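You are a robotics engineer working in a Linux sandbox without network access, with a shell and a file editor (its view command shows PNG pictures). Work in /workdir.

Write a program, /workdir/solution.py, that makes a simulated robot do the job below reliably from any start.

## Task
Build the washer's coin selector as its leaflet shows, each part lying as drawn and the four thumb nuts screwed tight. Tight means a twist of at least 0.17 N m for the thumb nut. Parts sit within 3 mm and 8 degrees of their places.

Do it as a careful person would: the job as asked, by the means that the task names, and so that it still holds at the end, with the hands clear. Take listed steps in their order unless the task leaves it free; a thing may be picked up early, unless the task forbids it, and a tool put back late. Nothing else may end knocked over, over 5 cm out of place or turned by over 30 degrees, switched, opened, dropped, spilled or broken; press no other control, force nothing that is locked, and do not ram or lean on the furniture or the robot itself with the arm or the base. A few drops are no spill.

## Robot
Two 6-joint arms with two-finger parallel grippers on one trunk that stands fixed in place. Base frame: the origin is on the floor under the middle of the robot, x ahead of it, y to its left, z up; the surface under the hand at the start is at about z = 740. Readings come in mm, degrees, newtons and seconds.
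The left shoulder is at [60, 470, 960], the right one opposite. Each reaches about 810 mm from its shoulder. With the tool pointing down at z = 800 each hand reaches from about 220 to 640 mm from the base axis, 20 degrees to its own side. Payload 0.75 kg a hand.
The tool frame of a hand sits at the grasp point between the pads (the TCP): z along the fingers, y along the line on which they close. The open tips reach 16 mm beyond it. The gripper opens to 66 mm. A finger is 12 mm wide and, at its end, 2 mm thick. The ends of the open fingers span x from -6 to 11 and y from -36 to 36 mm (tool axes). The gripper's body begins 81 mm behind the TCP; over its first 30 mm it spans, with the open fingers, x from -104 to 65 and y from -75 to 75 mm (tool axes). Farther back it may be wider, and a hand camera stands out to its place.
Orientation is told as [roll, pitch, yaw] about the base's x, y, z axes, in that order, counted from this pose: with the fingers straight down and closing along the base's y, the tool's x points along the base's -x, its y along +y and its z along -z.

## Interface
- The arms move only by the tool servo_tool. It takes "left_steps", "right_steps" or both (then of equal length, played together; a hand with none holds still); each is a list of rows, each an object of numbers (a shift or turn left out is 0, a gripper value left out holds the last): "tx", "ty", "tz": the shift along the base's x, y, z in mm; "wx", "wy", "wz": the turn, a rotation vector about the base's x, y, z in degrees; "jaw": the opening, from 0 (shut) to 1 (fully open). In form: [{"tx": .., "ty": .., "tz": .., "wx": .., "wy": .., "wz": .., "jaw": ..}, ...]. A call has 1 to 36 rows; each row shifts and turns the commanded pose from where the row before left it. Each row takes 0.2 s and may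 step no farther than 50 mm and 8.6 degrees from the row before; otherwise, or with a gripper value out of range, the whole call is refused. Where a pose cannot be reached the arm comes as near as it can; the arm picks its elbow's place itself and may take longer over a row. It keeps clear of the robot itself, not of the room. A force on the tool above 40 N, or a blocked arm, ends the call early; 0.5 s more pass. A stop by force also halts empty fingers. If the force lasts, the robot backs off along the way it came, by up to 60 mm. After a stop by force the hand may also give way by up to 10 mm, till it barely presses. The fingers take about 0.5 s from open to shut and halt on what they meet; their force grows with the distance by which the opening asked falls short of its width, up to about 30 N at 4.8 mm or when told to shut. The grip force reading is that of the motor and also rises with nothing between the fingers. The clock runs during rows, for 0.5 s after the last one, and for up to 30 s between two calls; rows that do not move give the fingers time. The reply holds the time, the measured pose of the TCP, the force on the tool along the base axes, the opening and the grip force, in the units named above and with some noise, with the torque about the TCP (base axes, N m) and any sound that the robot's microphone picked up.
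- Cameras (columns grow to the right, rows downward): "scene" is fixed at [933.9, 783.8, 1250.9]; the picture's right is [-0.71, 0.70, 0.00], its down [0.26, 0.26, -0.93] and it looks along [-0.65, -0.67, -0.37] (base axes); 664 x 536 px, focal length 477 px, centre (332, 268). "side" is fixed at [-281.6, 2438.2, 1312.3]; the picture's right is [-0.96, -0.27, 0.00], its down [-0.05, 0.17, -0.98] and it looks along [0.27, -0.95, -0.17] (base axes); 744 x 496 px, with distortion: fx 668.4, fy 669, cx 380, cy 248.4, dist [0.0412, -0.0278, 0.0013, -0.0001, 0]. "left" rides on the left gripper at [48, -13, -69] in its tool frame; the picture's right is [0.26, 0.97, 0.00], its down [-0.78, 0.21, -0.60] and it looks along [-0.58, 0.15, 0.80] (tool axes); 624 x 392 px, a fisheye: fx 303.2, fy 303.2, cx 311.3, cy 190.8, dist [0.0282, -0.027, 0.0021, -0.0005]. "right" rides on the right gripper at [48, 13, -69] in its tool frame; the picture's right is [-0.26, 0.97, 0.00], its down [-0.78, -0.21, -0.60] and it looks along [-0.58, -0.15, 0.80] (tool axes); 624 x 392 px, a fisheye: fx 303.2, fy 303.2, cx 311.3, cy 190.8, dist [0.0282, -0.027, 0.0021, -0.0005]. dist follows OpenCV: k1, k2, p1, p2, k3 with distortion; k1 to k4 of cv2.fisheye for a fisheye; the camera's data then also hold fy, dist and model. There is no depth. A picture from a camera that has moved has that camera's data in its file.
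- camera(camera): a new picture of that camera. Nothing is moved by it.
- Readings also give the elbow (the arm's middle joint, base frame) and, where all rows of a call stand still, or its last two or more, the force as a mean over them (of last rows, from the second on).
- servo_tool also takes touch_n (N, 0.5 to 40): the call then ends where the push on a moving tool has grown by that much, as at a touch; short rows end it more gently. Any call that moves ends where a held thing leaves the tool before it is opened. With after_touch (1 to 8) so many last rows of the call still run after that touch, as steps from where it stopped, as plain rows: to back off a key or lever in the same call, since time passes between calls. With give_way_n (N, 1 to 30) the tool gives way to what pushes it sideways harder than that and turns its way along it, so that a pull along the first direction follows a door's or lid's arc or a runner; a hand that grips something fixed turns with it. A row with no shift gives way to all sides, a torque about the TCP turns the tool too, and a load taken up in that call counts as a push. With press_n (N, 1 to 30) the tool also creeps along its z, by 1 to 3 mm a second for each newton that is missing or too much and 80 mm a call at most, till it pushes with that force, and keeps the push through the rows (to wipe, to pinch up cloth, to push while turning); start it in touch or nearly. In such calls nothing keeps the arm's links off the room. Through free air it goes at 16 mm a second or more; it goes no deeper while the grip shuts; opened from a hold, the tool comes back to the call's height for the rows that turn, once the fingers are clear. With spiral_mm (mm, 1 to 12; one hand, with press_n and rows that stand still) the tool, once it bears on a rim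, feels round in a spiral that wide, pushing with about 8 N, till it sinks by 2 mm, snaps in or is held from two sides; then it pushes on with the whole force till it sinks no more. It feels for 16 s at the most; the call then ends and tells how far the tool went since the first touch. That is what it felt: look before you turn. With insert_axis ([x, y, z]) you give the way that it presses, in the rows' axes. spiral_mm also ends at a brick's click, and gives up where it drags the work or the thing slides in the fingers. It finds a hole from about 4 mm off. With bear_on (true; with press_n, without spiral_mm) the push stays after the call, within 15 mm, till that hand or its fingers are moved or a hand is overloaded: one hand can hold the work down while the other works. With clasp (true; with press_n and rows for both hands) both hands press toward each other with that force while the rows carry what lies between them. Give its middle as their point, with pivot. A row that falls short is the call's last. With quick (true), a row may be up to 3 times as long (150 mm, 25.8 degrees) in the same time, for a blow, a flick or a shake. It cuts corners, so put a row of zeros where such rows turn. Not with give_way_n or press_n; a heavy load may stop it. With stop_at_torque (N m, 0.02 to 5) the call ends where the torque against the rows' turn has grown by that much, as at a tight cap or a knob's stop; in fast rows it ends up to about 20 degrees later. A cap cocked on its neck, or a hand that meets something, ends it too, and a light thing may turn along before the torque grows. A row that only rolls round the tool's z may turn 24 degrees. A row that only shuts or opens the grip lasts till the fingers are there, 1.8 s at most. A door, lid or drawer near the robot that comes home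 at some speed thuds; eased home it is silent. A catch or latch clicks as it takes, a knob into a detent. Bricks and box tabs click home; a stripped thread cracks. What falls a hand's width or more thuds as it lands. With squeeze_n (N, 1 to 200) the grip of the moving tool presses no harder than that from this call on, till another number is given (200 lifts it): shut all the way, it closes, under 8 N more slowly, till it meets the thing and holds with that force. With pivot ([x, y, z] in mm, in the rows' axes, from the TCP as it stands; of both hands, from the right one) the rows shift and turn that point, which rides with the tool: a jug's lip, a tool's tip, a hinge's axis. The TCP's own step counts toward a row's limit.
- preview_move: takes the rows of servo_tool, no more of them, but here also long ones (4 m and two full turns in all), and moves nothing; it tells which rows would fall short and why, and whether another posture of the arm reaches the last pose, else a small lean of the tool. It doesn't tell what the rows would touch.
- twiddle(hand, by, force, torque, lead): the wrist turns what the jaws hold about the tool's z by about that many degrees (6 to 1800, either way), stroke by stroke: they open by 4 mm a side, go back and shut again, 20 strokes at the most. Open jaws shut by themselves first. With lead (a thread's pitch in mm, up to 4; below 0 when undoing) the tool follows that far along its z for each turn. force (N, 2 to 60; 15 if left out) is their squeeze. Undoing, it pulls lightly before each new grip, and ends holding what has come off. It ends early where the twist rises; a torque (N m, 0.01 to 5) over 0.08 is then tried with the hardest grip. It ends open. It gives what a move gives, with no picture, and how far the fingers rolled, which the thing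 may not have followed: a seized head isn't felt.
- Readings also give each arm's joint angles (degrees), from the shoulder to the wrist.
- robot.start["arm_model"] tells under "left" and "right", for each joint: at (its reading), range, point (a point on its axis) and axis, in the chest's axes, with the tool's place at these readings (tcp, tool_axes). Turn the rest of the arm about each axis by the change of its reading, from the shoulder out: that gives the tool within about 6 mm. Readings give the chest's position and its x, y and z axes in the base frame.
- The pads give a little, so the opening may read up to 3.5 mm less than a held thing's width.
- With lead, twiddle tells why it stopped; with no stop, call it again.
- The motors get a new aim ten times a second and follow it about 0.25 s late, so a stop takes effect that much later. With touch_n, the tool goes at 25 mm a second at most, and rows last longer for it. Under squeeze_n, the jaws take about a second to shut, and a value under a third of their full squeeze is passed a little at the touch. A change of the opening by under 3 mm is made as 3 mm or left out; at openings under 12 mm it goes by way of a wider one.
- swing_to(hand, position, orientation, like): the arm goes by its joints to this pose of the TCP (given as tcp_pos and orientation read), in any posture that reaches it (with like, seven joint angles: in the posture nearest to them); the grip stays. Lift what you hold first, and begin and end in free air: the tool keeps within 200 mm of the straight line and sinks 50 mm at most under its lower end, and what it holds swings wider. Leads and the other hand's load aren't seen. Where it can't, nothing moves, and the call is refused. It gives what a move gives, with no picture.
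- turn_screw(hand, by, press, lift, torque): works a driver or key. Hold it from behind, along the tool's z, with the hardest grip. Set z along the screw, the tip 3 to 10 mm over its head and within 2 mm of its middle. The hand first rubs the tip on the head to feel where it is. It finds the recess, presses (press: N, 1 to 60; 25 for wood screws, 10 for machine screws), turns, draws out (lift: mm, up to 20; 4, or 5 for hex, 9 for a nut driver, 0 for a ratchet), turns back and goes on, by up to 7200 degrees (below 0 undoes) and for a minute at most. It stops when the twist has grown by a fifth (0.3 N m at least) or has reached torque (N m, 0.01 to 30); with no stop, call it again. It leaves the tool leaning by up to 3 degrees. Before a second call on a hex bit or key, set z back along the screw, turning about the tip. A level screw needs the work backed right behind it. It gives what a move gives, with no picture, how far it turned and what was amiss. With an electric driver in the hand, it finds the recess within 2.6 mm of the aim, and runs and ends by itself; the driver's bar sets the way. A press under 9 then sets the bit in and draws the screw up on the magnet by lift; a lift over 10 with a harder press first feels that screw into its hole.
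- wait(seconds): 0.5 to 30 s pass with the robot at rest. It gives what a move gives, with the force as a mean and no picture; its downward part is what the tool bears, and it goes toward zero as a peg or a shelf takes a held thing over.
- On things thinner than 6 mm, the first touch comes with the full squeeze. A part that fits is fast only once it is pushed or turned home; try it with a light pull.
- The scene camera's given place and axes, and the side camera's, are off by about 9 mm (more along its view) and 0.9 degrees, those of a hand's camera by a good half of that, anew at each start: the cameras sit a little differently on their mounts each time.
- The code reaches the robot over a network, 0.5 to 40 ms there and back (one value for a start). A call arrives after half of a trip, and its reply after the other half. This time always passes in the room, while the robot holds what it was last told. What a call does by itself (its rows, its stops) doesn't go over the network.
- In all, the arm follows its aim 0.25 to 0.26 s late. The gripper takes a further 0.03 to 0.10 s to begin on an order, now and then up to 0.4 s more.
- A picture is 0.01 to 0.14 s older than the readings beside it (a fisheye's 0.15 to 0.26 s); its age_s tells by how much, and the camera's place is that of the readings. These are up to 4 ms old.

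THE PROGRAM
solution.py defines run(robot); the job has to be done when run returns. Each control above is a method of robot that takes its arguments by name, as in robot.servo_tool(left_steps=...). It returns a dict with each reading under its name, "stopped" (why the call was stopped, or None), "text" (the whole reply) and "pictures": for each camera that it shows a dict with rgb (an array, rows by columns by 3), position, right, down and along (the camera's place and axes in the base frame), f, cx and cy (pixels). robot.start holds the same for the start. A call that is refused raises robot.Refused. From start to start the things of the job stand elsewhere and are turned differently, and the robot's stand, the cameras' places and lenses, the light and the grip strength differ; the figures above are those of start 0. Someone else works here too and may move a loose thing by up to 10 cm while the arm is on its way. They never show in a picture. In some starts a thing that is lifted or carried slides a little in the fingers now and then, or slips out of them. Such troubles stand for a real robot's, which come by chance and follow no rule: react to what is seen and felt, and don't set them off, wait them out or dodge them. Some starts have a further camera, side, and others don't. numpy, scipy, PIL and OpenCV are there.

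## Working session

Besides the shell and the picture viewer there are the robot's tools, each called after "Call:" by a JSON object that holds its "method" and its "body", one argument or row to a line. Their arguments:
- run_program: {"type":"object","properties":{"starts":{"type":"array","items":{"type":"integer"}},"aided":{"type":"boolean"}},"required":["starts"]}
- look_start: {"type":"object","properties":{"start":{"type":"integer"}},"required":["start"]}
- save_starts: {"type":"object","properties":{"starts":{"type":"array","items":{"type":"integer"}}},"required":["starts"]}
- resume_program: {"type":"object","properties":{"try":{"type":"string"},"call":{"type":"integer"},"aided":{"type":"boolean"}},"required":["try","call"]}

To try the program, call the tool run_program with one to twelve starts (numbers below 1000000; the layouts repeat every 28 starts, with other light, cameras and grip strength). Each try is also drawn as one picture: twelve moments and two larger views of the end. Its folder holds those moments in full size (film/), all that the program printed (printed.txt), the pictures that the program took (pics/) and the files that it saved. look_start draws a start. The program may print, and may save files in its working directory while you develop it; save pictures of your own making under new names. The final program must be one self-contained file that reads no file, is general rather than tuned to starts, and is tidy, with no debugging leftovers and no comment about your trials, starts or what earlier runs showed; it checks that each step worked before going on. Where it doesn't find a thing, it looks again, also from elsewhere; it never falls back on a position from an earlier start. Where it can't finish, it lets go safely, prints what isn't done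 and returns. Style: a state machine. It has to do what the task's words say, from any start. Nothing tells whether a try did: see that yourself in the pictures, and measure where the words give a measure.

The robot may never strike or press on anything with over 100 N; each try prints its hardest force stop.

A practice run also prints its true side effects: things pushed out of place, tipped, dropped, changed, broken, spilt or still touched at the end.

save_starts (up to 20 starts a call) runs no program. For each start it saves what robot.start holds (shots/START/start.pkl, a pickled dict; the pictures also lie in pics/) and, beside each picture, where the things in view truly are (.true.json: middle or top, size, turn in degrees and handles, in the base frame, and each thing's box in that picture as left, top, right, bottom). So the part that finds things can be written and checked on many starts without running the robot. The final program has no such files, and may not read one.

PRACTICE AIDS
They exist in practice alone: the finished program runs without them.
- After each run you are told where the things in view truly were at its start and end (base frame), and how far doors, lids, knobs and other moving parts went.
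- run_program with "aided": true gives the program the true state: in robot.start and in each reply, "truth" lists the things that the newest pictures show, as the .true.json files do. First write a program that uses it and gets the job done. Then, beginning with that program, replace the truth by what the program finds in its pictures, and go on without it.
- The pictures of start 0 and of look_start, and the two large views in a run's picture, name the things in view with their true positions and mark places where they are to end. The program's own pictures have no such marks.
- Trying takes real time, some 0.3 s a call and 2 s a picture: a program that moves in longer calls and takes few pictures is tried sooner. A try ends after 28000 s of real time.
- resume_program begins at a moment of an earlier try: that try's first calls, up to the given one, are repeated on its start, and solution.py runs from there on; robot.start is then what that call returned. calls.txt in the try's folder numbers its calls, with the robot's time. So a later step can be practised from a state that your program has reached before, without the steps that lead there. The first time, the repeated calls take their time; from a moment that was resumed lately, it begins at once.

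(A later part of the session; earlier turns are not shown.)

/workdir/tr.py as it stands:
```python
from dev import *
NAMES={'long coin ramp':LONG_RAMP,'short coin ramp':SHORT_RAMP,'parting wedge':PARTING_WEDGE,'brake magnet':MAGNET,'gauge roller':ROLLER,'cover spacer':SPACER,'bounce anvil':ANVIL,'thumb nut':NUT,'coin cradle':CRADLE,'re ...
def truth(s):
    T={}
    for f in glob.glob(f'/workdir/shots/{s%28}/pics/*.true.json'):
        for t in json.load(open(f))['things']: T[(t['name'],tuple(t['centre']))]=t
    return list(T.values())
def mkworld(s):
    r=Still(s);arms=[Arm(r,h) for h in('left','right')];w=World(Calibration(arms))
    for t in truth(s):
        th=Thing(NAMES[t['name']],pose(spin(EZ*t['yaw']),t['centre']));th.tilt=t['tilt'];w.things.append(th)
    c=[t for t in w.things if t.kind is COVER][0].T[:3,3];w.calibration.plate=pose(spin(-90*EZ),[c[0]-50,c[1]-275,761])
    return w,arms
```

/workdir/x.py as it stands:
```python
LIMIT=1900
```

```bash
cd /workdir && sed -n 1,330p src/i_job.py
```

```text
# ------------------------------------------------------------------------------------------------ the job

NEAR_VIEWS = [(290, 20), (430, 20), (430, 180), (290, 180), (290, 340), (430, 340), (430, 500), (290, 500)]
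FAR_VIEWS = [20, 180, 340, 500]
# Views of the plate for calibration: the tool's turn, its least lean, its distance, and the aim's offset.
PLATE_VIEWS = [(0, 0, 130, 0, 0), (80, 0, 110, 0, 0), (-80, 0, 110, 0, 0), (0, 30, 100, 0, 0), (0, -10, 80, -20, 60)]
# Tries at getting a part in: by how much it is shifted from where it seems to belong, or None for feeling round.
PECKS = [0, 0, None, 1, -1, None, 2, -2]
PITCH, TIGHT_TWIST, AMPLE_TWIST = 1.0, 0.175, 0.25


class PlateLost(Exception):
    """The plate is not where it was."""


class Screwing:
    """The work on one nut. It was last seen `offset` from its stud's known place, and `running` holds the twists that
    were read while it turned freely."""

    def __init__(self, stroke):
        self.stroke, self.offset, self.running = stroke, np.zeros(3), []
        self.early_stops = self.firm_passes = 0


class Job:
    """The state machine. Each state is a method that returns the next state, or None at the end."""

    def __init__(self, robot):
        self.arms = [Arm(robot, side) for side in ("left", "right")]
        self.world = World(Calibration(self.arms))
        self.leads, self.last_place, self.doubts, self.is_inspected = [], None, [], False
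        self.arm = self.thing = self.seat = self.move = self.stance = self.goal = self.target = self.screwing = None
        self.counts = Counter()

    def run(self, state):
        while state:
            note("==", state.__name__, getattr(getattr(self.thing, "kind", None), "name", ""), getattr(self.arm, "side", ""))  #D
            checkpoint(self, state)  #D
            try:
                state = state()
            except Slipped:
                state = self.slipped
            except Hindered as error:
                note("hindered", error)  #D
                state = self.hindered
            except PlateLost:
                state = self.find_plate

    def too_often(self, what, limit):
        self.counts[what] += 1
        return self.counts[what] > limit

    # ---- moving and looking

    def park(self, arm):
        self.steer(arm, pose(TOOL_DOWN, (300, 430 * arm.sign, 940)))

    def steer(self, arm, T, opening=None):
        """Travels to T, by way of stops nearer to the shoulder if the straight route would graze a wall."""
        def drawn_in(T, mm):
            return shifted(T, mm * unit((arm.shoulder - T[:3, 3]) * [1, 1, 0]))

        def gap(stops):
            points = np.r_[GRIPPER_CORNERS, arm.load.corners] if arm.load else GRIPPER_CORNERS
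            return min(self.world.wall_gap(carry(arm.pose_at(joints), points)) for joints in arm.route(stops))

        ways = [[T]] + [[drawn_in(arm.tool, mm), drawn_in(T, mm), T] for mm in (50, 100)]
        arm.travel(*(ways[0] if self.world.mat is None else max(ways, key=lambda stops: min(round(gap(stops)), 15))), opening=opening)

    def go(self, arm, T, opening=None):
        for other in self.arms:
            if other is not arm and other.tool[1, 3] * other.sign < 380:
                self.park(other)
        self.arm = arm
        self.steer(arm, T, opening)

    def look(self):
        return self.arm.look(self.world.blockers())

    def come_down(self, T):
        return self.arm.come_down(T, self.world.blockers())

    def view(self, arm, target, distance, turn=0.0, least_lean=-15):
        self.go(arm, viewpoint(arm, np.asarray(target, float), distance, turn, least_lean), None if arm.load else FULL_OPENING)
        return self.look()

    def nearest_arm(self, place):
        return min(self.arms, key=lambda arm: np.linalg.norm(arm.shoulder - place))

    def sight_plate(self, picture):
        """Finds the plate in a near picture and learns from it. Returns its pose as this posture of the arm has it."""
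        world = self.world
        prior = stiffness([0.3, 0.3, 0.6], [1.5, 1.5, 0.7])
        fit = fit_pose(PLATE, [picture], picture.best_shift(PLATE, world.plate, 6)[1], prior, expected=world.plate)
        if fit.score < 0.45:
            moved = search_plate(picture, world.plate, 6, 10)
            fit = moved if moved.score > fit.score + 0.04 else fit
        step = step_between(world.plate, fit.T)
        note("  sight", fit.score, fit.count, step)  #D
        keep("plate", picture, [("plate", fit.T)])  #D
        if fit.score < 0.38:
            raise PlateLost
        if np.linalg.norm(step[3:5]) > 3 or abs(step[2]) > 1.5:
            world.calibration.loosen()
        world.calibration.add(picture, fit)
        return picture.arm.pose_at(picture.joints) @ inverse(picture.tool) @ fit.T

    def on_plate(self, picture):
        """The picture, told in the frame of the plate that it shows."""
        back = inverse(self.sight_plate(picture))
        picture.locate()
        return picture.placed(back @ picture.camera, [(shape, back @ T, margin) for shape, T, margin in picture.blockers])

    def side_view(self, seat, pictures):
        """One more picture of a seat, from a direction as unlike those of the others as the arm allows."""
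        arm, target = self.arm, (self.world.plate @ seat)[:3, 3]
        known = [self.world.plate[:3, :3] @ (picture.eye - seat[:3, 3]) for picture in pictures]
        tools = [viewpoint(arm, target, 80, turn, lean) for turn in (-70, 0, 70) for lean in (0, 20)]
        self.go(arm, max(tools, key=lambda tool: min(angle((tool @ arm.mount)[:3, 3] - target, way) for way in known)))
        return self.on_plate(self.look())

    def sight_load(self, picture):
        """Finds how the part lies in the fingers, also if it has slid. Returns whether it was seen."""
        load, tool = picture.arm.load, picture.tool
        kind = load.thing.kind

        def fitted(T, looseness):
            prior = stiffness([1.0, 2.0 * looseness, 1.0], [1.2 * looseness, 0.15, looseness], tool[:3, :3])
            return fit_pose(kind.shape, [picture], tool @ T, prior, (5, 3, 2))

        fit = fitted(load.anchor, 1.0)
        if fit.score < 0.5:
            starts = [shifted(turned(load.anchor, [0, tip, skew], PAD), [x, 0, z]) for tip in range(-30, 31, 10)
                      for skew in ([0] if kind.is_round else [0, -8, 8]) for x in range(-6, 7, 3) for z in range(-4, 9, 4)]
            starts.sort(key=lambda T: -picture.best_shift(kind.shape, tool @ T, 4)[0])
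            slid = max((fitted(T, 2.0) for T in starts[:8]), key=lambda fit: fit.score)
            note("! slid?", fit.score, slid.score, step_between(load.anchor, inverse(tool) @ slid.T))  #D
            if slid.score > max(fit.score + 0.12, 0.55):
                fit, load.anchor = slid, inverse(tool) @ slid.T
        note("  load", fit.score, fit.weakest, step_between(load.anchor, inverse(tool) @ fit.T), (inverse(tool) @ fit.T)[:3, 3])  #D
        keep("load", picture, [(kind, fit.T)])  #D
        if fit.score > 0.4:
            load.T = inverse(tool) @ fit.T
        picture.blockers.append((kind.shape, tool @ load.T, 1.0))
        return fit.score > 0.4

    def aim(self, picture):
        """From a picture of the load and the plate: the tool's pose at which the load would be in its seat."""
        self.sight_load(picture)
        return self.sight_plate(picture) @ self.goal @ inverse(self.arm.load.T)

    def let_go(self, opening):
        """Opens the fingers and draws them back; flatly at first if one lies under the part, so as not to lift it."""
        arm = self.arm
        arm.load = None
        arm.set_opening(opening)
        up, slope = way_up(arm.tool), abs(arm.tool[2, 1])
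        clear = shifted(arm.tool, 24 * unit(up - 0.55 * slope ** 2 * EZ))
        path = arm.line(clear, 6.0) + arm.line(shifted(clear, (HOVER - 24 + 20 * slope) * up), 8.0, clear)
        arm.follow(path, FULL_OPENING, at_end=True)

    # ---- states: taking stock

    def survey(self):
        """Looks over the bench, calibrates both arms on the plate, and finds the parts."""
        world, pictures = self.world, []
        if self.too_often("survey", 3):
            return self.finish
        shift = 25 * (self.counts["survey"] - 1)
        for arm in self.arms:
            taken = [self.view(arm, (x + shift, (y + shift) * arm.sign, MAT), 170) for x, y in NEAR_VIEWS]
            if not find_mount(arm, taken):
                return self.survey
            pictures += taken
        guess = max((guess_plate(picture.locate()) for picture in pictures if abs(picture.eye[1]) < 330), key=lambda found: found[0])[1]
        far = []
        for arm in sorted(self.arms, key=lambda arm: -arm.sign * guess[1, 3]):
            for turn, lean, distance, x, y in PLATE_VIEWS:
                picture = self.view(arm, guess[:3, 3] + [x, y * arm.sign, 0], distance, turn, lean)
                is_first = not world.calibration.counts[arm.side]
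                fit = search_plate(picture, guess_plate(picture)[1] if is_first else guess, 8 if is_first else 4, 12)
                note("  plate", fit.score, fit.count, step_between(guess, fit.T))  #D
                if fit.score > 0.45:
                    world.calibration.add(picture, fit)
                    guess = world.plate
            if world.calibration.counts[arm.side] < 3:
                return self.survey
            far += [self.view(arm, (guess[0, 3] + 110, y * arm.sign, MAT), 170, 0, 10) for y in FAR_VIEWS]
        pictures = [picture.locate() for picture in pictures + far]
        world.mat = find_mat(world.plate, pictures)
        if world.mat is None:
            return self.survey
        world.leaflet = find_leaflet(world.mat, [picture for picture in pictures[-len(far):] if abs(picture.eye[1]) < 300])
        for picture in pictures:
            picture.blockers += world.blockers()
        self.leads = take_stock(world, pictures)
        return self.choose

    def search(self):
        """Looks for a missing part: round where it was last, closely at doubtful finds, then all over the bench."""
        world = self.world
        self.leads = [lead for lead in self.leads if world.missing(lead.kind) and not world.explains(lead.T[:3, 3])]
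        if self.last_place is not None:
            place, self.last_place = self.last_place, None
            pictures = [self.view(self.nearest_arm(place), place, 150, turn) for turn in (0, 60, -60)]
            self.leads += take_stock(world, pictures, with_plate=world.plate_depth(place) > -20)
        elif self.leads:
            place = max(self.leads, key=lambda lead: lead.score).T[:3, 3]
            take_stock(world, [self.view(self.nearest_arm(place), place, 85, turn) for turn in (-30, 30)], near=place)
            self.leads = [lead for lead in self.leads if np.linalg.norm(lead.T[:3, 3] - place) > 25]
        elif not any(map(world.missing, KINDS)):
            return self.choose
        elif self.too_often("sweep", 4):
            return self.finish
        else:
            turn = 35 * (-1) ** self.counts["sweep"]
            spots = level_grid(world.mat, np.arange(-480, 481, 160), (-130, 10, 150)).reshape(-1, 3)
            pictures = [self.view(self.nearest_arm(spot), spot, 170, turn) for spot in spots]
            self.leads = take_stock(world, pictures, with_plate=self.counts["sweep"] > 1)
        return self.choose

    def find_plate(self):
        """Finds the plate again after it has moved."""
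        world = self.world
        if self.too_often("plate lost", 8):
            return self.finish
        for turn in (0, 50, -50):
            picture = self.view(self.arm, world.plate[:3, 3], 140, turn).locate()
            rough = max((search_plate(picture, guess, 8, 12) for guess in (world.plate, guess_plate(picture)[1])),
                        key=lambda fit: fit.score)
            fit = fit_pose(PLATE, [picture.locate(world.fitted_blockers(rough.T))], rough.T, stiffness(3, 10))
            note("  plate", fit.score, fit.count, step_between(world.plate, fit.T))  #D
            if fit.score > 0.42:
                world.calibration.loosen()
                world.calibration.add(picture, fit)
                return self.carry if self.arm.load else self.choose
        return self.find_plate

    # ---- states: moving a part

    def choose(self):
        """Takes up the leaflet's next open step, and plans a part's next move."""
        world = self.world
        if self.doubts:
            self.thing = self.doubts[-1]
            place = world.pose_of(self.thing)[:3, 3]
            arm = self.nearest_arm(place)
            self.go(arm, viewpoint(arm, place, 70))
            return self.check
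        for self.thing in world.slack_nuts():
            return self.start_nut
        if self.last_place is not None or any(world.missing(lead.kind) for lead in self.leads):
            return self.search
        kinds = next((step for step in LEAFLET_STEPS if any(map(world.open_seats, step))), [])
        if kinds in ([], [COVER]) and not self.is_inspected:
            return self.inspect
        for thing in [thing for thing in world.things if thing.seat is None and thing.kind not in kinds]:
            if not self.too_often(("vetted", thing), 3):
                if gets_hemmed_in(world, self.arms, thing) and self.plan_aside(thing):
                    return self.approach
                self.counts["vetted", thing] += 3
        for kind in kinds:
            if world.missing(kind):
                return self.search
            for self.thing, self.seat in pairings(world, self.arms, kind):
                self.move = plan_move(world, self.arms, self.thing, self.seat, 5.0 * (1 + self.counts["relay", id(self.seat)]))
                if self.move:
                    note("  plan", kind.name, self.move.arm.side, "cost", self.move.cost, "seat" if self.move.to_seat else "relay", "leans", lean_of(self.move.pick.tool), lean_of(self.move.place.tool), "width", self.move.hold.grip.width, self.thing.T[:3, 3])  #D
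                    return self.finish if self.too_often(("approach", id(self.seat)), 30) else self.approach
        return self.make_way if kinds else self.finish

    def plan_aside(self, thing):
        """Plans to lay a part elsewhere before its turn. Returns whether there is a way."""
        self.thing, self.seat = thing, self.world.open_seats(thing.kind)[0]
        self.move = plan_relay(self.world, self.arms, thing)
        note("! aside", thing.kind.name, thing.T[:3, 3], self.move and self.move.cost)  #D
        return self.move is not None

    def make_way(self):
        """There is no way to take the part: looks at it anew, and if that does not help, takes a neighbour away."""
        world, thing = self.world, self.thing
        note("! no plan", thing.kind.name, thing.T[:3, 3], angle(thing.T[:3, 2], EZ))  #D
        if self.too_often(("no way", thing.kind), 5):
            return self.finish
        if self.counts["no way", thing.kind] % 2 == 0:
            neighbours = [other for other in world.things if other is not thing and other.seat is None]
            for other in sorted(neighbours, key=lambda other: np.linalg.norm(other.T[:3, 3] - thing.T[:3, 3])):
                if overlap(world, thing, other, 40) and self.plan_aside(other):
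                    return self.approach
        self.leads.append(thing)
        world.things.remove(thing)
        return self.search

    def approach(self):
        """Hovers over the part and makes sure that it lies as planned."""
        thing, pick = self.thing, self.move.pick
        self.go(self.move.arm, shifted(pick.tool, HOVER * way_up(pick.tool)), min(pick.opening + 16, FULL_OPENING))
        picture = self.look()
        seen = find_again(self.world, thing, picture)
        note("  seen", seen.score, step_between(thing.T, nearest_twin(thing.kind, seen.T, thing.T)))  #D
        keep("seen", picture, [(thing.kind, seen.T)])  #D
        if seen.score < 0.4:
            return self.lose()
        change = self.correct(seen.T)
        leeway = 16 if strain(self.arm, pick.tool) < NO_WAY else 3
        return self.grasp if np.linalg.norm(change[:3]) < 10 and np.linalg.norm(change[3:]) < leeway else self.choose

    def correct(self, T):
        """Takes T as the part's pose, and lets the planned pick follow. Returns the change."""
        kind, old = self.thing.kind, self.thing.T
        new = nearest_twin(kind, levelled(kind, T), old)
        self.thing.T, self.move.pick.tool = new, new @ inverse(old) @ self.move.pick.tool
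        return step_between(old, new)

    def lose(self):
        self.world.things.remove(self.thing)
        self.last_place = np.r_[self.thing.T[:2, 3], MAT]
        return self.choose

    def grasp(self):
        """Lines the fingers up over the part, goes down round it, shuts them, lifts it and checks that it is held."""
        arm, thing, pick, grip = self.arm, self.thing, self.move.pick, self.move.hold.grip
        kind, up = thing.kind, way_up(pick.tool)
        tips = carry(pick.tool, fingers(round(pick.opening)).corners)[:, 2].min()
        above = (carry(thing.T, kind.shape.corners)[:, 2].max() + 3 - tips) / up[2]
        arm.follow(arm.line(shifted(pick.tool, (above + 8) * up), 8.0), pick.opening)
        least_score = 0.3
        for height in (above, 0, 0, 0):
```

```bash
cd /workdir && sed -n 331,620p src/i_job.py
```

```text
            picture = self.come_down(shifted(pick.tool, height * up))
            start = picture.best_shift(kind.shape, thing.T, 8)[1]
            fit = fit_pose(kind.shape, [picture], start, stiffness([1.5, 1.5, 4], [2, 2, 1.2]), (4, 3, 2), thing.T)
            note("  near", fit.score, fit.weakest, step_between(thing.T, fit.T))  #D
            keep("near", picture, [(kind, fit.T)])  #D
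            if fit.score < least_score:
                return self.give_up_hold
            least_score = max(least_score, 0.55 * fit.score)
            self.correct(fit.T)
            if not height and arm.miss(pick.tool, 0.6) < 2.0:
                break
        if arm.miss(pick.tool, 0.6) > 4.0 or arm.tool[2, 3] > pick.tool[2, 3] + 5:
            return self.give_up_hold
        before = arm.tool  #D
        arm.shut()
        note("  grip", arm.opening, "of", grip.width, arm.reply[arm.side + "_finger_force"], step_between(before, arm.tool))  #D
        if not -4 < arm.opening - grip.width < 2.5:
            return self.give_up_hold
        arm.load = Load(thing, grip, pinched(kind, grip, inverse(arm.tool) @ thing.T))
        self.counts["peck"] = self.counts["balked"] = self.counts["lay"] = 0
        arm.rise(30)
        self.sight_load(self.look())
        arm.load.anchor = arm.load.T
        return self.carry

    def give_up_hold(self):
        note("! give up hold")  #D
        self.thing.failed_holds.append(self.move.hold)
        self.arm.trim = None
        self.let_go(self.move.pick.opening)
        return self.choose

    def carry(self):
        """Plans where the part goes, as it now lies in the fingers."""
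        world, arm, thing = self.world, self.arm, self.thing
        held = arm.load.T
        self.stance = self.move.to_seat and seat_site(world, arm, thing, [Hold(arm.load.grip, inverse(held))], self.seat).best(0, 60)
        if not self.stance:
            return self.set_down
        self.goal = inverse(world.plate) @ self.stance.tool @ held
        self.go(arm, shifted(self.stance.tool, (thing.kind.catch + 14) * EZ))
        self.target = self.aim(self.look())
        return self.carry if self.has_pivoted(held) and not self.too_often("peck", len(PECKS)) else self.insert

    def set_down(self):
        """Lays the part on the mat; failing that, back where it was; failing that, below the fingers."""
        world, arm, thing = self.world, self.arm, self.thing
        hold, part = Hold(arm.load.grip, inverse(arm.load.T)), arm.tool @ arm.load.T
        self.counts["relay", id(self.seat)] += 1
        self.stance = None
        if not self.too_often("lay", 1):
            poses, costs = resting_places(world, self.arms, thing, self.seat)
            self.stance = poses and floor_site(world, arm, thing, [hold], poses, costs).best(0, NO_WAY)
        below = pose(part[:3, :3], [*part[:2, 3], resting_height(thing.kind, part[:3, :3], float(world.floor(part[:3, 3])))])
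        self.stance = self.stance or Stance((thing.T if self.counts["lay"] < 3 else below) @ hold.tool, hold.grip.width + 8, 0.0)
        T = self.stance.tool
        self.go(arm, shifted(T, 12 * EZ))
        self.come_down(shifted(T, 3 * EZ))
        arm.lower(shifted(T, -EZ), 1.5)
        part = arm.tool @ arm.load.T
        thing.T, thing.times_laid = settled(thing.kind, part, float(world.floor(part[:3, 3]))), thing.times_laid + 1
        self.let_go(self.stance.opening)
        return self.choose

    def insert(self):
        """Lines the part up just over its pins, studs or pocket, and tries whether it goes in."""
        arm, kind = self.arm, self.thing.kind
        if self.too_often("peck", len(PECKS)):
            self.thing.failed_holds.append(self.move.hold)
            return self.set_down
        shift, held = PECKS[self.counts["peck"] - 1], arm.load.T
        offset = (shift or 0) * unit(np.cross(arm.tool[:3, 1], EZ)) + kind.catch * EZ
        for tolerance in (0.5, 0.5, 0.6, 0.7, 0.9):
            self.target = self.aim(self.come_down(shifted(self.target, offset + 2.5 * EZ)))
            if self.has_pivoted(held):
                return self.carry
            if arm.miss(shifted(self.target, offset + 2.5 * EZ)) < tolerance:
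                break
        dip = min(6.5, kind.catch + 0.5)
        entered = shifted(self.target, offset - dip * EZ)
        feels = shift is None and kind.catch <= PIN_TOP
        for attempt in (lambda: arm.dip(entered), arm.feel_for_hole if feels else lambda: arm.lower(entered, 2.0)):
            attempt()
            is_in, way_home = self.has_entered(dip - 2.3)
            if is_in:
                self.target = pose(entered[:3, :3], arm.tool[:3, 3] + way_home)
                return self.put_home
            if self.has_pivoted(held):
                return self.carry
        arm.rise(8 + max(0.0, kind.catch + way_home[2] - 2))
        return self.insert

    def has_pivoted(self, held):
        return np.linalg.norm(step_between(held, self.arm.load.T)[:3]) > 6

    def has_entered(self, least_depth):
        """Looks whether the load has gone so far down on what takes it. Returns that, and its way to the seat."""
        arm = self.arm
        target = self.aim(self.look())
        part, home = arm.tool @ arm.load.T, target @ arm.load.T
        way = (home - part)[:3, 3]
        depth, tilt = self.thing.kind.catch + way[2], angle(part[:3, 2], home[:3, 2])
        is_in = depth > least_depth and np.linalg.norm(way[:2]) < np.clip(1.9 + 0.6 * depth, 3.2, 6) and tilt < 12
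        note("  peck" if self.counts["peck"] == 1 and is_in else "! peck", self.counts["peck"], is_in, -way, "depth", depth, "of", least_depth, "tilt", tilt)  #D
        return is_in, way

    def put_home(self):
        """Slides the part down into its seat and lets go, unless it has come off what takes it."""
        arm, kind = self.arm, self.thing.kind
        arm.lower(shifted(self.target, kind.short_of_seat * EZ), 3.0)
        note("  home", step_between(self.target, arm.tool))  #D
        if not self.has_entered(min(kind.catch - 2.5, 4.5))[0]:
            return self.carry
        self.thing.seat, self.is_inspected = self.seat, False
        self.doubts.append(self.thing)
        self.let_go(self.stance.opening)
        return self.check

    def check(self):
        """Looks from several sides whether a part sits in its seat. If not, it counts as loose again."""
        world, thing = self.world, self.thing
        pictures = [self.on_plate(self.look())]
        for _ in range(3):
            pictures.append(self.side_view(thing.seat, pictures))
            found = find_at_seat(world, thing, pictures)
            note("  CHECK", thing.kind.name, len(pictures), found.score, step_between(thing.seat, found.T))  #D
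            [keep("check", picture, [(thing.kind, found.T)]) for picture in pictures[-2 + (len(pictures) > 2):]]  #D
            if is_home(thing, found):
                break
        self.doubts.remove(thing)
        thing.is_tight &= is_home(thing, found)
        if is_home(thing, found):
            height = found.T[2, 3] - thing.seat[2, 3]
            thing.height = height if abs(height - thing.height) > 3.5 else thing.height
            return self.choose
        note("! not home")  #D
        thing.seat, thing.T, thing.height = None, world.plate @ found.T, thing.kind.short_of_seat
        return self.choose if found.score > 0.42 else self.lose()

    def inspect(self):
        """Before the cover goes on, and at the end: looks whether what was fitted still sits."""
        world, pictures = self.world, []
        for arm in self.arms:
            target = world.plate[:3, 3] + 45 * arm.sign * EY
            pictures += [self.on_plate(self.view(arm, target, 105, turn, lean)) for turn, lean in ((-50, 0), (50, 15))]
        for thing in world.uncovered():
            if thing.seat is not None:
                found = find_at_seat(world, thing, pictures)
                note("  INSPECT", thing.kind.name, found.score, step_between(thing.seat, found.T))  #D
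                self.doubts += [] if is_home(thing, found) else [thing]
        self.is_inspected = True
        return self.choose

    # ---- states: screwing a nut down

    def start_nut(self):
        """Plans the strokes that turn the nut."""
        self.screwing = Screwing(plan_stroke(self.world, self.arms, self.thing))
        if not self.screwing.stroke or self.too_often(("start nut", id(self.thing.seat)), 6):
            return self.finish
        note("! stroke", self.screwing.stroke.arm.side, self.screwing.stroke.span, lean_of(self.screwing.stroke.tool))  #D
        return self.turn_nut

    def grip_nut(self):
        """Shuts the fingers on the nut's rim. Returns the nut's middle, or None if it is not there."""
        world, nut, screwing, arm = self.world, self.thing, self.screwing, self.screwing.stroke.arm
        rise = np.clip(nut.height, 0, NUT.short_of_seat) * EZ
        middle, T = shifted(world.pose_of(nut), rise), shifted(world.plate @ screwing.stroke.tool, rise + 0.5 * EZ)
        self.go(arm, shifted(T, screwing.offset + 14 * EZ), Stroke.OPENING)
        for _ in range(4):
            picture = arm.come_down(shifted(T, screwing.offset), world.blockers(without=nut))
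            expected = shifted(middle, screwing.offset)
            start = along_ray(picture, picture.best_shift(NUT.shape, expected, 6)[1], middle[2, 3])
            fit = fit_pose(NUT.shape, [picture], start, stiffness(0.5, [2, 2, 0.4]), (4, 3, 2), expected)
            note("  nut", fit.score, fit.T[:3, 3] - middle[:3, 3], "height", nut.height)  #D
            keep("nut", picture, [(NUT, fit.T)])  #D
            screwing.offset = (fit.T - middle)[:3, 3] * [1, 1, 0]
            if fit.score < 0.25 or np.linalg.norm(screwing.offset) > 8:
                return None
            if arm.miss(shifted(T, screwing.offset)) < 1.3:
                break
        arm.shut()
        note("  nutgrip", arm.opening, arm.reply[arm.side + "_finger_force"], step_between(shifted(T, screwing.offset), arm.tool))  #D
        return middle[:3, 3] + screwing.offset if 21 < arm.opening < 27 else None

    def release_nut(self):
        if self.arm.opening < 20:
            self.arm.relax()
            self.arm.rise(20)
        self.arm.set_opening(Stroke.OPENING)

    def doubt_nut(self):
        note("! doubt nut", self.thing.height)  #D
        self.doubts.append(self.thing)
        self.release_nut()
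        return self.choose

    def turn_nut(self):
        """Turns the nut down by one stroke. It is seated when it gets stiff near the end of its thread."""
        nut, screwing, middle = self.thing, self.screwing, self.grip_nut()
        arm = self.arm
        if middle is None or screwing.early_stops > 3:
            return self.doubt_nut
        nut.height -= PITCH * max(8, arm.screw(arm.tool, middle, np.arange(8, screwing.stroke.span + 1, 8), 0.12)) / 360
        is_stiff = bool(arm.reply["stopped"])
        note("  turned", nut.height, "twist", arm.twist, "open", arm.opening, arm.reply[arm.side + "_force"])  #D
        screwing.running += [] if is_stiff or nut.height < 0.5 else [arm.twist]
        screwing.early_stops += is_stiff
        self.release_nut()
        return self.nip_up if nut.height < (2.5 if is_stiff else -0.4) else self.turn_nut

    def nip_up(self):
        """Turns the nut on in small steps and reads the twist, until that is ample or the fingers have slipped."""
        nut, screwing, middle = self.thing, self.screwing, self.grip_nut()
        arm = self.arm
        if middle is None:
            return self.doubt_nut
        start, friction, twists = arm.tool, np.median(screwing.running + [0.07]), []
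        for turn in np.arange(2.5, 46, 2.5):
            arm.screw(start, middle, [turn], 1.0)
            twists.append(arm.twist - friction)
            if sum(twist > AMPLE_TWIST for twist in twists) > 1 or arm.opening < 20:
                break
        note("! nip", nut.height, "friction", friction, "max", max(twists))  #D
        note("  twists", np.array(twists), arm.opening)  #D
        self.release_nut()
        screwing.firm_passes += sum(twist > TIGHT_TWIST for twist in twists) > 1
        if screwing.firm_passes > 1:
            nut.is_tight, nut.height, self.is_inspected = True, 0.0, False
            arm.rise(30)
            return self.choose
        if self.too_often(("nip up", id(nut.seat)), 12):
            return self.finish
        if max(twists) > 0.1:
            return self.nip_up
        nut.height = max(nut.height, 0.5)
        return self.turn_nut

    # ---- states: troubles and the end

    def slipped(self):
        """The part has fallen: it is looked for below the fingers."""
        arm = self.arm
        note("! slipped")  #D
        self.thing.T, arm.load = arm.tool @ arm.load.T, None
        arm.rise(30)
        return self.lose()

    def hindered(self):
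        """Backs away from what stopped the arm, and goes on in another way if that was not the first time."""
        arm = self.arm
        if self.too_often("hindered", 25):
            return self.finish
        arm.relax()
        if not arm.load and arm.opening < Stroke.OPENING - 2:
            arm.set_opening(arm.opening + 6)
        arm.rise(25)
        if self.counts["hindered"] > 18 or self.counts["finish"]:
            return self.finish
        if self.move:
            self.thing.failed_holds.append(self.move.hold)
        if arm.load:
            return self.set_down if self.too_often("balked", 1) else self.carry
        return self.survey if self.world.mat is None else self.choose

    def finish(self):
        """Lays down what is held, takes the hands away and tells what is not done."""
        world = self.world
        if not self.too_often("finish", 5):
            if self.arm and self.arm.load:
                self.set_down()
            for arm in sorted(self.arms, key=lambda arm: arm is not self.arm):
                self.park(arm)
        undone = [f"{kind.name} not fitted" for kind in KINDS for _ in world.open_seats(kind)]
        undone += ["nut not tight" for _ in world.slack_nuts()]
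        print("Not done: " + ", ".join(undone) if undone else "The coin selector is built.")


def run(robot):
    job = Job(robot)
    job.run(job.survey)
```

```bash
cd /workdir && sleep 240; cat t8.out | tail -50; nproc; free -g
```

```text
2
               total        used        free      shared  buff/cache   available
Mem:               3           0           3           0           0           3
Swap:              0           0           0
```

```bash
cd /workdir && cat harness.py build.py dg.py mock.py | head -300
```

```text
# ================================================================ development harness
import pickle, time, traceback
np.set_printoptions(precision=2, suppress=True, linewidth=220)
_log = []; _notes = []; _t0 = time.time(); _calls = [0]
def note(*a):
    line = f"[{_calls[0]}] " + " ".join(f"{x:.2f}" if isinstance(x, (float, np.floating)) else str(x) for x in a)
    if not _notes: _notes.append(open("notes.txt", "w"))
    _notes[0].write(line + "\n"); _notes[0].flush()
def keep(tag, picture, items=()):
    _log.append(("keep", tag, _calls[0], picture.data.get("call"), picture.camera, picture.blockers[0][1], getattr(picture, "opening", 66.0), [(getattr(k, "name", k), T) for k, T in items]))
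class Spy:
    def __init__(self, robot): self._r = robot; self.start = robot.start; self.Refused = robot.Refused; self.truth = {}
    def __getattr__(self, name):
        f = getattr(self._r, name)
        def call(**k):
            if _calls[0] >= globals().get("LIMIT", 1500): raise SystemExit("call limit")
            r = f(**k); _calls[0] += 1
            q = {a: b for a, b in r.items() if a != "pictures"}
            for cam, p in (r.get("pictures") or {}).items():
                p["call"] = _calls[0]
                q["pic"] = {**p, "rgb": cv2.imencode(".jpg", p["rgb"], [cv2.IMWRITE_JPEG_QUALITY, 97, cv2.IMWRITE_JPEG_SAMPLING_FACTOR, cv2.IMWRITE_JPEG_SAMPLING_FACTOR_444])[1]}
            _log.append((name, _calls[0], k, q))
            extra = [l for l in r["text"].split("\n") if not l.startswith(("left_", "right_", "time_s", "chest", "head pan")) and "joints allow" not in l and "stops so far" not in l]
            if name != "camera" and (extra or r["stopped"]): note("   >>", name, " | ".join(extra)[:400])
            return r
        return call
_states = {}
_shared = {id(o): n for n, o in [((k.name, "kind"), k) for k in KINDS] + [((k.name, "seat", i), T) for k in KINDS for i, T in enumerate(k.seats)]}
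_shared_back = dict([((k.name, "kind"), k) for k in KINDS] + [((k.name, "seat", i), T) for k in KINDS for i, T in enumerate(k.seats)])
_CL = ("Job", "Arm", "World", "Calibration", "Thing", "Load", "Move", "Hold", "Stance", "Grip", "Screwing", "Stroke")
import io
class _P(pickle.Pickler):
    def persistent_id(self, o):
        if isinstance(o, Spy): return ("robot",)
        if isinstance(o, type) and o.__name__ in _CL: return ("class", o.__name__)
        if isinstance(o, dict) and "pictures" in o: return ("reply", {a: b for a, b in o.items() if a != "pictures"})
        return _shared.get(id(o))
def checkpoint(job, state):
    f = io.BytesIO(); _P(f).dump((job, state.__name__)); _states[_calls[0]] = f.getvalue()
def restore(blob, robot):
    class U(pickle.Unpickler):
        def persistent_load(self, p): return robot if p[0] == "robot" else globals()[p[1]] if p[0] == "class" else p[1] if p[0] == "reply" else _shared_back[p]
    return U(io.BytesIO(blob)).load()
_run = run
if "RESUME" in globals():
    def _run(robot):
        job, name = restore(pickle.load(open(f"/workdir/runs/{RESUME[0]}/states.pkl", "rb"))[RESUME[1]], robot); _calls[0] = RESUME[1]
        resumed(job, robot) if "resumed" in globals() else job.run(getattr(job, name))
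def run(robot):
    try: _run(Spy(robot))
    except SystemExit as e: note("stop", e)
    except BaseException:
        note(traceback.format_exc()); print(traceback.format_exc()[-700:])
    finally:
        pickle.dump(_log, open("log.pkl", "wb")); pickle.dump(_states, open("states.pkl", "wb")); import resource; print("MB", resource.getrusage(0).ru_maxrss // 1024, end=" "); print(f"calls {_calls[0]} real {time.time() - _t0:.0f} cpu {time.process_time():.0f}")
import glob,sys
src=''.join(open(f).read() for f in sorted(glob.glob('/workdir/src/*.py')))
if sys.argv[1:]==['final']: src=''.join(l for l in src.splitlines(True) if not l.rstrip().endswith('#D'))
else: src+=''.join('\n\n'+open(f).read() for f in sys.argv[1:])+open('/workdir/harness.py').read()
compile(src,'solution.py','exec');open('/workdir/solution.py','w').write(src);print(len(src.splitlines()),'lines')
"""dg.py run_prefix...: compact digest"""
import sys,glob,re,os
import numpy as np
def nums(s): return [float(x) for x in re.findall(r'-?\d+\.?\d*',s)]
for d in [d for a in sys.argv[1:] for d in sorted(glob.glob('/workdir/runs/'+a+'*'))]:
    out=[];last=None
    for l in open(d+'/notes.txt'):
        m=re.match(r'\[(\d+)\] +(.*)',l)
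        if not m: out.append('\n'+l.strip()[:150]);continue
        n,t=int(m[1]),m[2]
        if t.startswith('plan'):
            k=re.match(r'plan (.*) (left|right) cost (\S+) (\w+) leans (\S+) (\S+)',t);out.append(f"|{n} {k[1].replace(' ','')[:6]} {k[2][0].upper()}{'>' if k[4]=='relay' else ''}{float(k[5]):.0f}/{float(k[6]):.0f}")
        elif t.startswith(('peck','! peck')):
            v=nums(t);ok='True' in t
            if t[0]=='!' or v[-1]>7: out.append(f"{'p' if ok else 'P'}{v[-3]:.0f}(xy{np.hypot(v[-5],v[-6]):.1f},t{v[-1]:.0f})")
        elif t.startswith(('CHECK','INSPECT')):
            v=nums(t);sc=v[-7];far=abs(v[-1]-6*('nut' in t and t[0]=='C'))>1.5 or np.hypot(v[-2],v[-3])>1.2 or np.linalg.norm(v[-6:-3])>3.5
            if t[0]=='C' or far or sc<.4: out.append(t[0]+(t.split()[1][:4] if t[0]=='I' else '')+f"{sc:.2f}"[1:]+(f"(z{v[-1]:.1f},xy{np.hypot(v[-2],v[-3]):.1f},a{np.linalg.norm(v[-6:-3]):.0f})" if far else ''))
        elif t.startswith('! slid?'): v=nums(t);out.append('SLID' if v[1]>v[0]+.12 else f's{v[0]:.1f}')
        elif t.startswith('grip'):
            v=nums(t)
            if not -4<v[0]-v[1]<2.5: out.append(f'GRIP{v[0]:.0f}/{v[1]:.0f}')
        elif t.startswith('seen') and nums(t)[0]<.5: out.append(f'seen{nums(t)[0]:.2f}')
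        elif t.startswith('near') and nums(t)[0]<.45: out.append(f'near{nums(t)[0]:.2f}')
        elif t.startswith('>>') and 'torque' in t: out.append('TQ')
        elif t.startswith('>>'): out.append(f'[{n} {t[3:75]}]')
        elif t.startswith('!'): out.append(f'[{n}{t[:100]}]')
        elif t.startswith('== ') and t.split()[1] not in('choose','approach','grasp','carry','insert','check','put_home','start_nut','nip_up','doubt_nut','give_up_hold'): out.append(t.split()[1].upper()[:7])
        elif t.startswith(('stop','Trace')): out.append(t[:30])
    s=re.sub(r'\b(\S+)( \1(?= |$))+',lambda m:f"{m[1]}x{len(m[0].split())}",' '.join(out));print(os.path.basename(d),f'({n})',s,'\n')
"""logic test: perfect arm, faked fits, random troubles"""
import t8,sys,random
from t8 import *
import dev
G=dev.__dict__
class Mock:
    class Refused(Exception): pass
    def __init__(s,n):
        s.start=Still(n).start;s.T={h:reading_pose(s.start,h) for h in('left','right')};s.w=dict(left=66.,right=66.);s.n=0;s.turn={}
    def true(s,h):
        sh=np.array([60,470*(1 if h=='left' else -1),960.]);q=backward(sh,s.T[h])
        return forward(sh,q-usual_lead(q,[a for a in s.job.arms if a.side==h][0].ways))[0]
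    def reply(s,stopped=None):
        s.n+=1;r=dict(stopped=stopped,text='')
        for h in s.T:
            T=s.true(h);r.update({h+'_tcp_pos':T[:3,3],h+'_orientation':Rotation.from_matrix(T[:3,:3]@TOOL_DOWN).as_euler('xyz',degrees=True),h+'_grip_width':s.w[h],h+'_finger_force':20,h+'_joint angles':[0]*7,h+'_force':[0,0,0],h+'_wrist_torque':T[:3,2]*-(.35 if s.job.thing and s.job.thing.height<.2 else .06)})
        return r
    def swing_to(s,hand,position,orientation,like):
        s.T[hand]=pose(Rotation.from_euler('xyz',orientation,degrees=True).as_matrix()@TOOL_DOWN,position);return s.reply()
    def servo_tool(s,**k):
        h='left' if 'left_steps' in k else 'right';j=s.job
        for row in k[h+'_steps']:
            st=np.array([row.get(a,0.) for a in Arm.ROW_KEYS]);assert np.linalg.norm(st[3:])<=50 and np.linalg.norm(st[:3])<=24;s.T[h]=nudged(s.T[h],st)
            if 'jaw' in row: s.w[h]=row['jaw']*66 or (23.5 if j.thing.seat is not None else j.move.hold.grip.width)
        if random.random()<P/10 and j.arm.load: s.w[h]=0
        return s.reply('force' if random.random()<P/40 or k.get('stop_at_torque')==.12 and j.thing.height<.3 else None)
    def camera(s,camera):
        a=[a for a in s.job.arms if a.side==camera][0];C=s.true(camera)@a.given_mount;s.n+=1
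        return dict(pictures={camera:{**s.start['pictures'][camera],'position':C[:3,3],'right':C[:3,0],'down':C[:3,1],'along':C[:3,2]}})
P=float(sys.argv[1])
def fake(shape,pics,T,weights,spans=(),expected=None):
    T=T if expected is None else expected
    return Fit(T,.8 if random.random()>P else .1,.8,100,np.eye(6)*.01)
G['fit_pose']=fake;Picture.best_shift=lambda s,shape,T,span:(.8,T);G['likeness']=lambda k,p,f:f.score;time.sleep=lambda t:0
G['search_plate']=lambda p,g,*a:fake(0,0,job.world.plate,0);G['guess_plate']=lambda p:(1,job.world.plate)
def stock(w,pics,near=None,with_plate=False):
    odd_map(w,pics,with_plate)
    for k in KINDS:
        if w.missing(k): sp=free_spots(w,job.arms,Thing(k,np.eye(4)))[0];w.things.append(Thing(k,pose(spin(-90*EZ),sp+EZ*k.half_height),.8))
    return []
G['take_stock']=stock
lines=[];G['note']=lambda *a:lines.append(' '.join(str(x) for x in a))
for n in map(int,sys.argv[2:]):
    random.seed(n);r=Mock(n);job=r.job=Job(r);w,_=full(n);w.calibration.arms=job.arms;job.world=w;w.calibration.add=lambda *a:0;job.arm=job.arms[0];t0=time.time()
    stock(w,[]);stock(w,[]);job.run(job.choose);print(n,r.n,round(time.time()-t0),Counter(l.split()[1] for l in lines if l[:2] in('==','! ')));lines.clear()
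```

```bash
cd /workdir && for i in $(seq 50); do pgrep -f t8.py >/dev/null || break; sleep 10; done; cat t8.out | cut -c1-260 | tail -50
```

```text
0 (6s): 
1 (13s): cradle r28(20,10,w36)>[ 355 -230]s12T90 r23(30,48,w36)>[ 355 -230]s12T0 r2(10,10,w36)
2 (16s): wedge r35(31,52,w14)>[335   9]s38T0 l2(0,0,w24)
3 (10s): 
4 (12s): long ramp l17(32,30,w12)
5 (22s): 
6 (20s): ASIDE nut [642.  67.] 9
7 (15s): wedge l24(35,52,w14)>[395 290]s38T180 l2(0,0,w24)
8 (18s): long ramp l26(37,35,w12)
9 (19s): roller r15(25,41,w18)>[ 335 -100]s24T180 l2(20,20,w18)
10 (12s): long ramp r13(28,25,w12) | spacer l15(40,28,w14)>[325 -10]s12T0 r0(5,5,w14)
11 (20s): cradle l25(40,52,w14)>[345 171]s38T0 l1(0,0,w25)
12 (15s): ASIDE wedge [631.  36.] 23 | long ramp l22(30,32,w12)>[365 420]s12T0 l1(10,10,w12)
13 (6s): 
14 (63s): lever r29(25,41,w58)>[355  60]s24T180 l3(10,10,w8) | spacer l15(45,33,w14)>[355 270]s12T180 l2(20,20,w14)
15 (16s): ASIDE nut [587.  19.] 6
16 (14s): 
17 (19s): magnet l19(45,45,w16) | switch r23(26,14,w30)>[ 345 -220]s12T90 r21(30,36,w30)>[ 445 -340]s24T0 r1(10,10,w16) | lever r30(0,0,w8)>[ 435 -120]s0T0 l11(35,35,w8)
18 (13s): long ramp r30(30,18,w12)>[ 395 -120]s12T0 l20(40,40,w12) | wedge l14(40,40,w22.9)
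19 (7s): 
20 (8s): 
21 (15s): long ramp r36(37,37,w12)>[335 -90]s12T0 r2(20,20,w12)
22 (81s): wedge r13(45,45,w22.9) | lever r30(25,41,w58)>[ 435 -410]s24T180 r2(5,5,w8)
23 (15s): wedge r20(41,28,w24)>[305   0]s12T0 l2(0,0,w24)
24 (16s): ASIDE nut [580.  18.] 6
25 (10s): 
26 (17s): 
27 (6s): 
```

```bash
cd /workdir && timeout 550 python3 mock.py 0.05 5 14 2>&1 | tail -12 | cut -c1-600; cp -r src src_bak6; python3 build.py x.py
```

```text
The coin selector is built.
5 842 49 Counter({'choose': 40, 'carry': 34, 'approach': 30, 'grasp': 29, 'insert': 23, 'put_home': 19, 'check': 19, 'peck': 9, 'slid?': 8, 'nip_up': 8, 'nip': 8, 'set_down': 7, 'slipped': 4, 'start_nut': 4, 'stroke': 4, 'turn_nut': 4, 'search': 2, 'give_up_hold': 2, 'give': 2, 'inspect': 2, 'find_plate': 1, 'hindered': 1, 'finish': 1})
The coin selector is built.
14 788 85 Counter({'choose': 38, 'carry': 27, 'approach': 23, 'grasp': 23, 'insert': 22, 'check': 21, 'put_home': 18, 'nip_up': 10, 'nip': 9, 'peck': 7, 'slipped': 6, 'start_nut': 6, 'stroke': 6, 'turn_nut': 6, 'slid?': 5, 'search': 3, 'set_down': 3, 'inspect': 2, 'doubt_nut': 2, 'doubt': 2, 'finish': 1})
2543 lines
```

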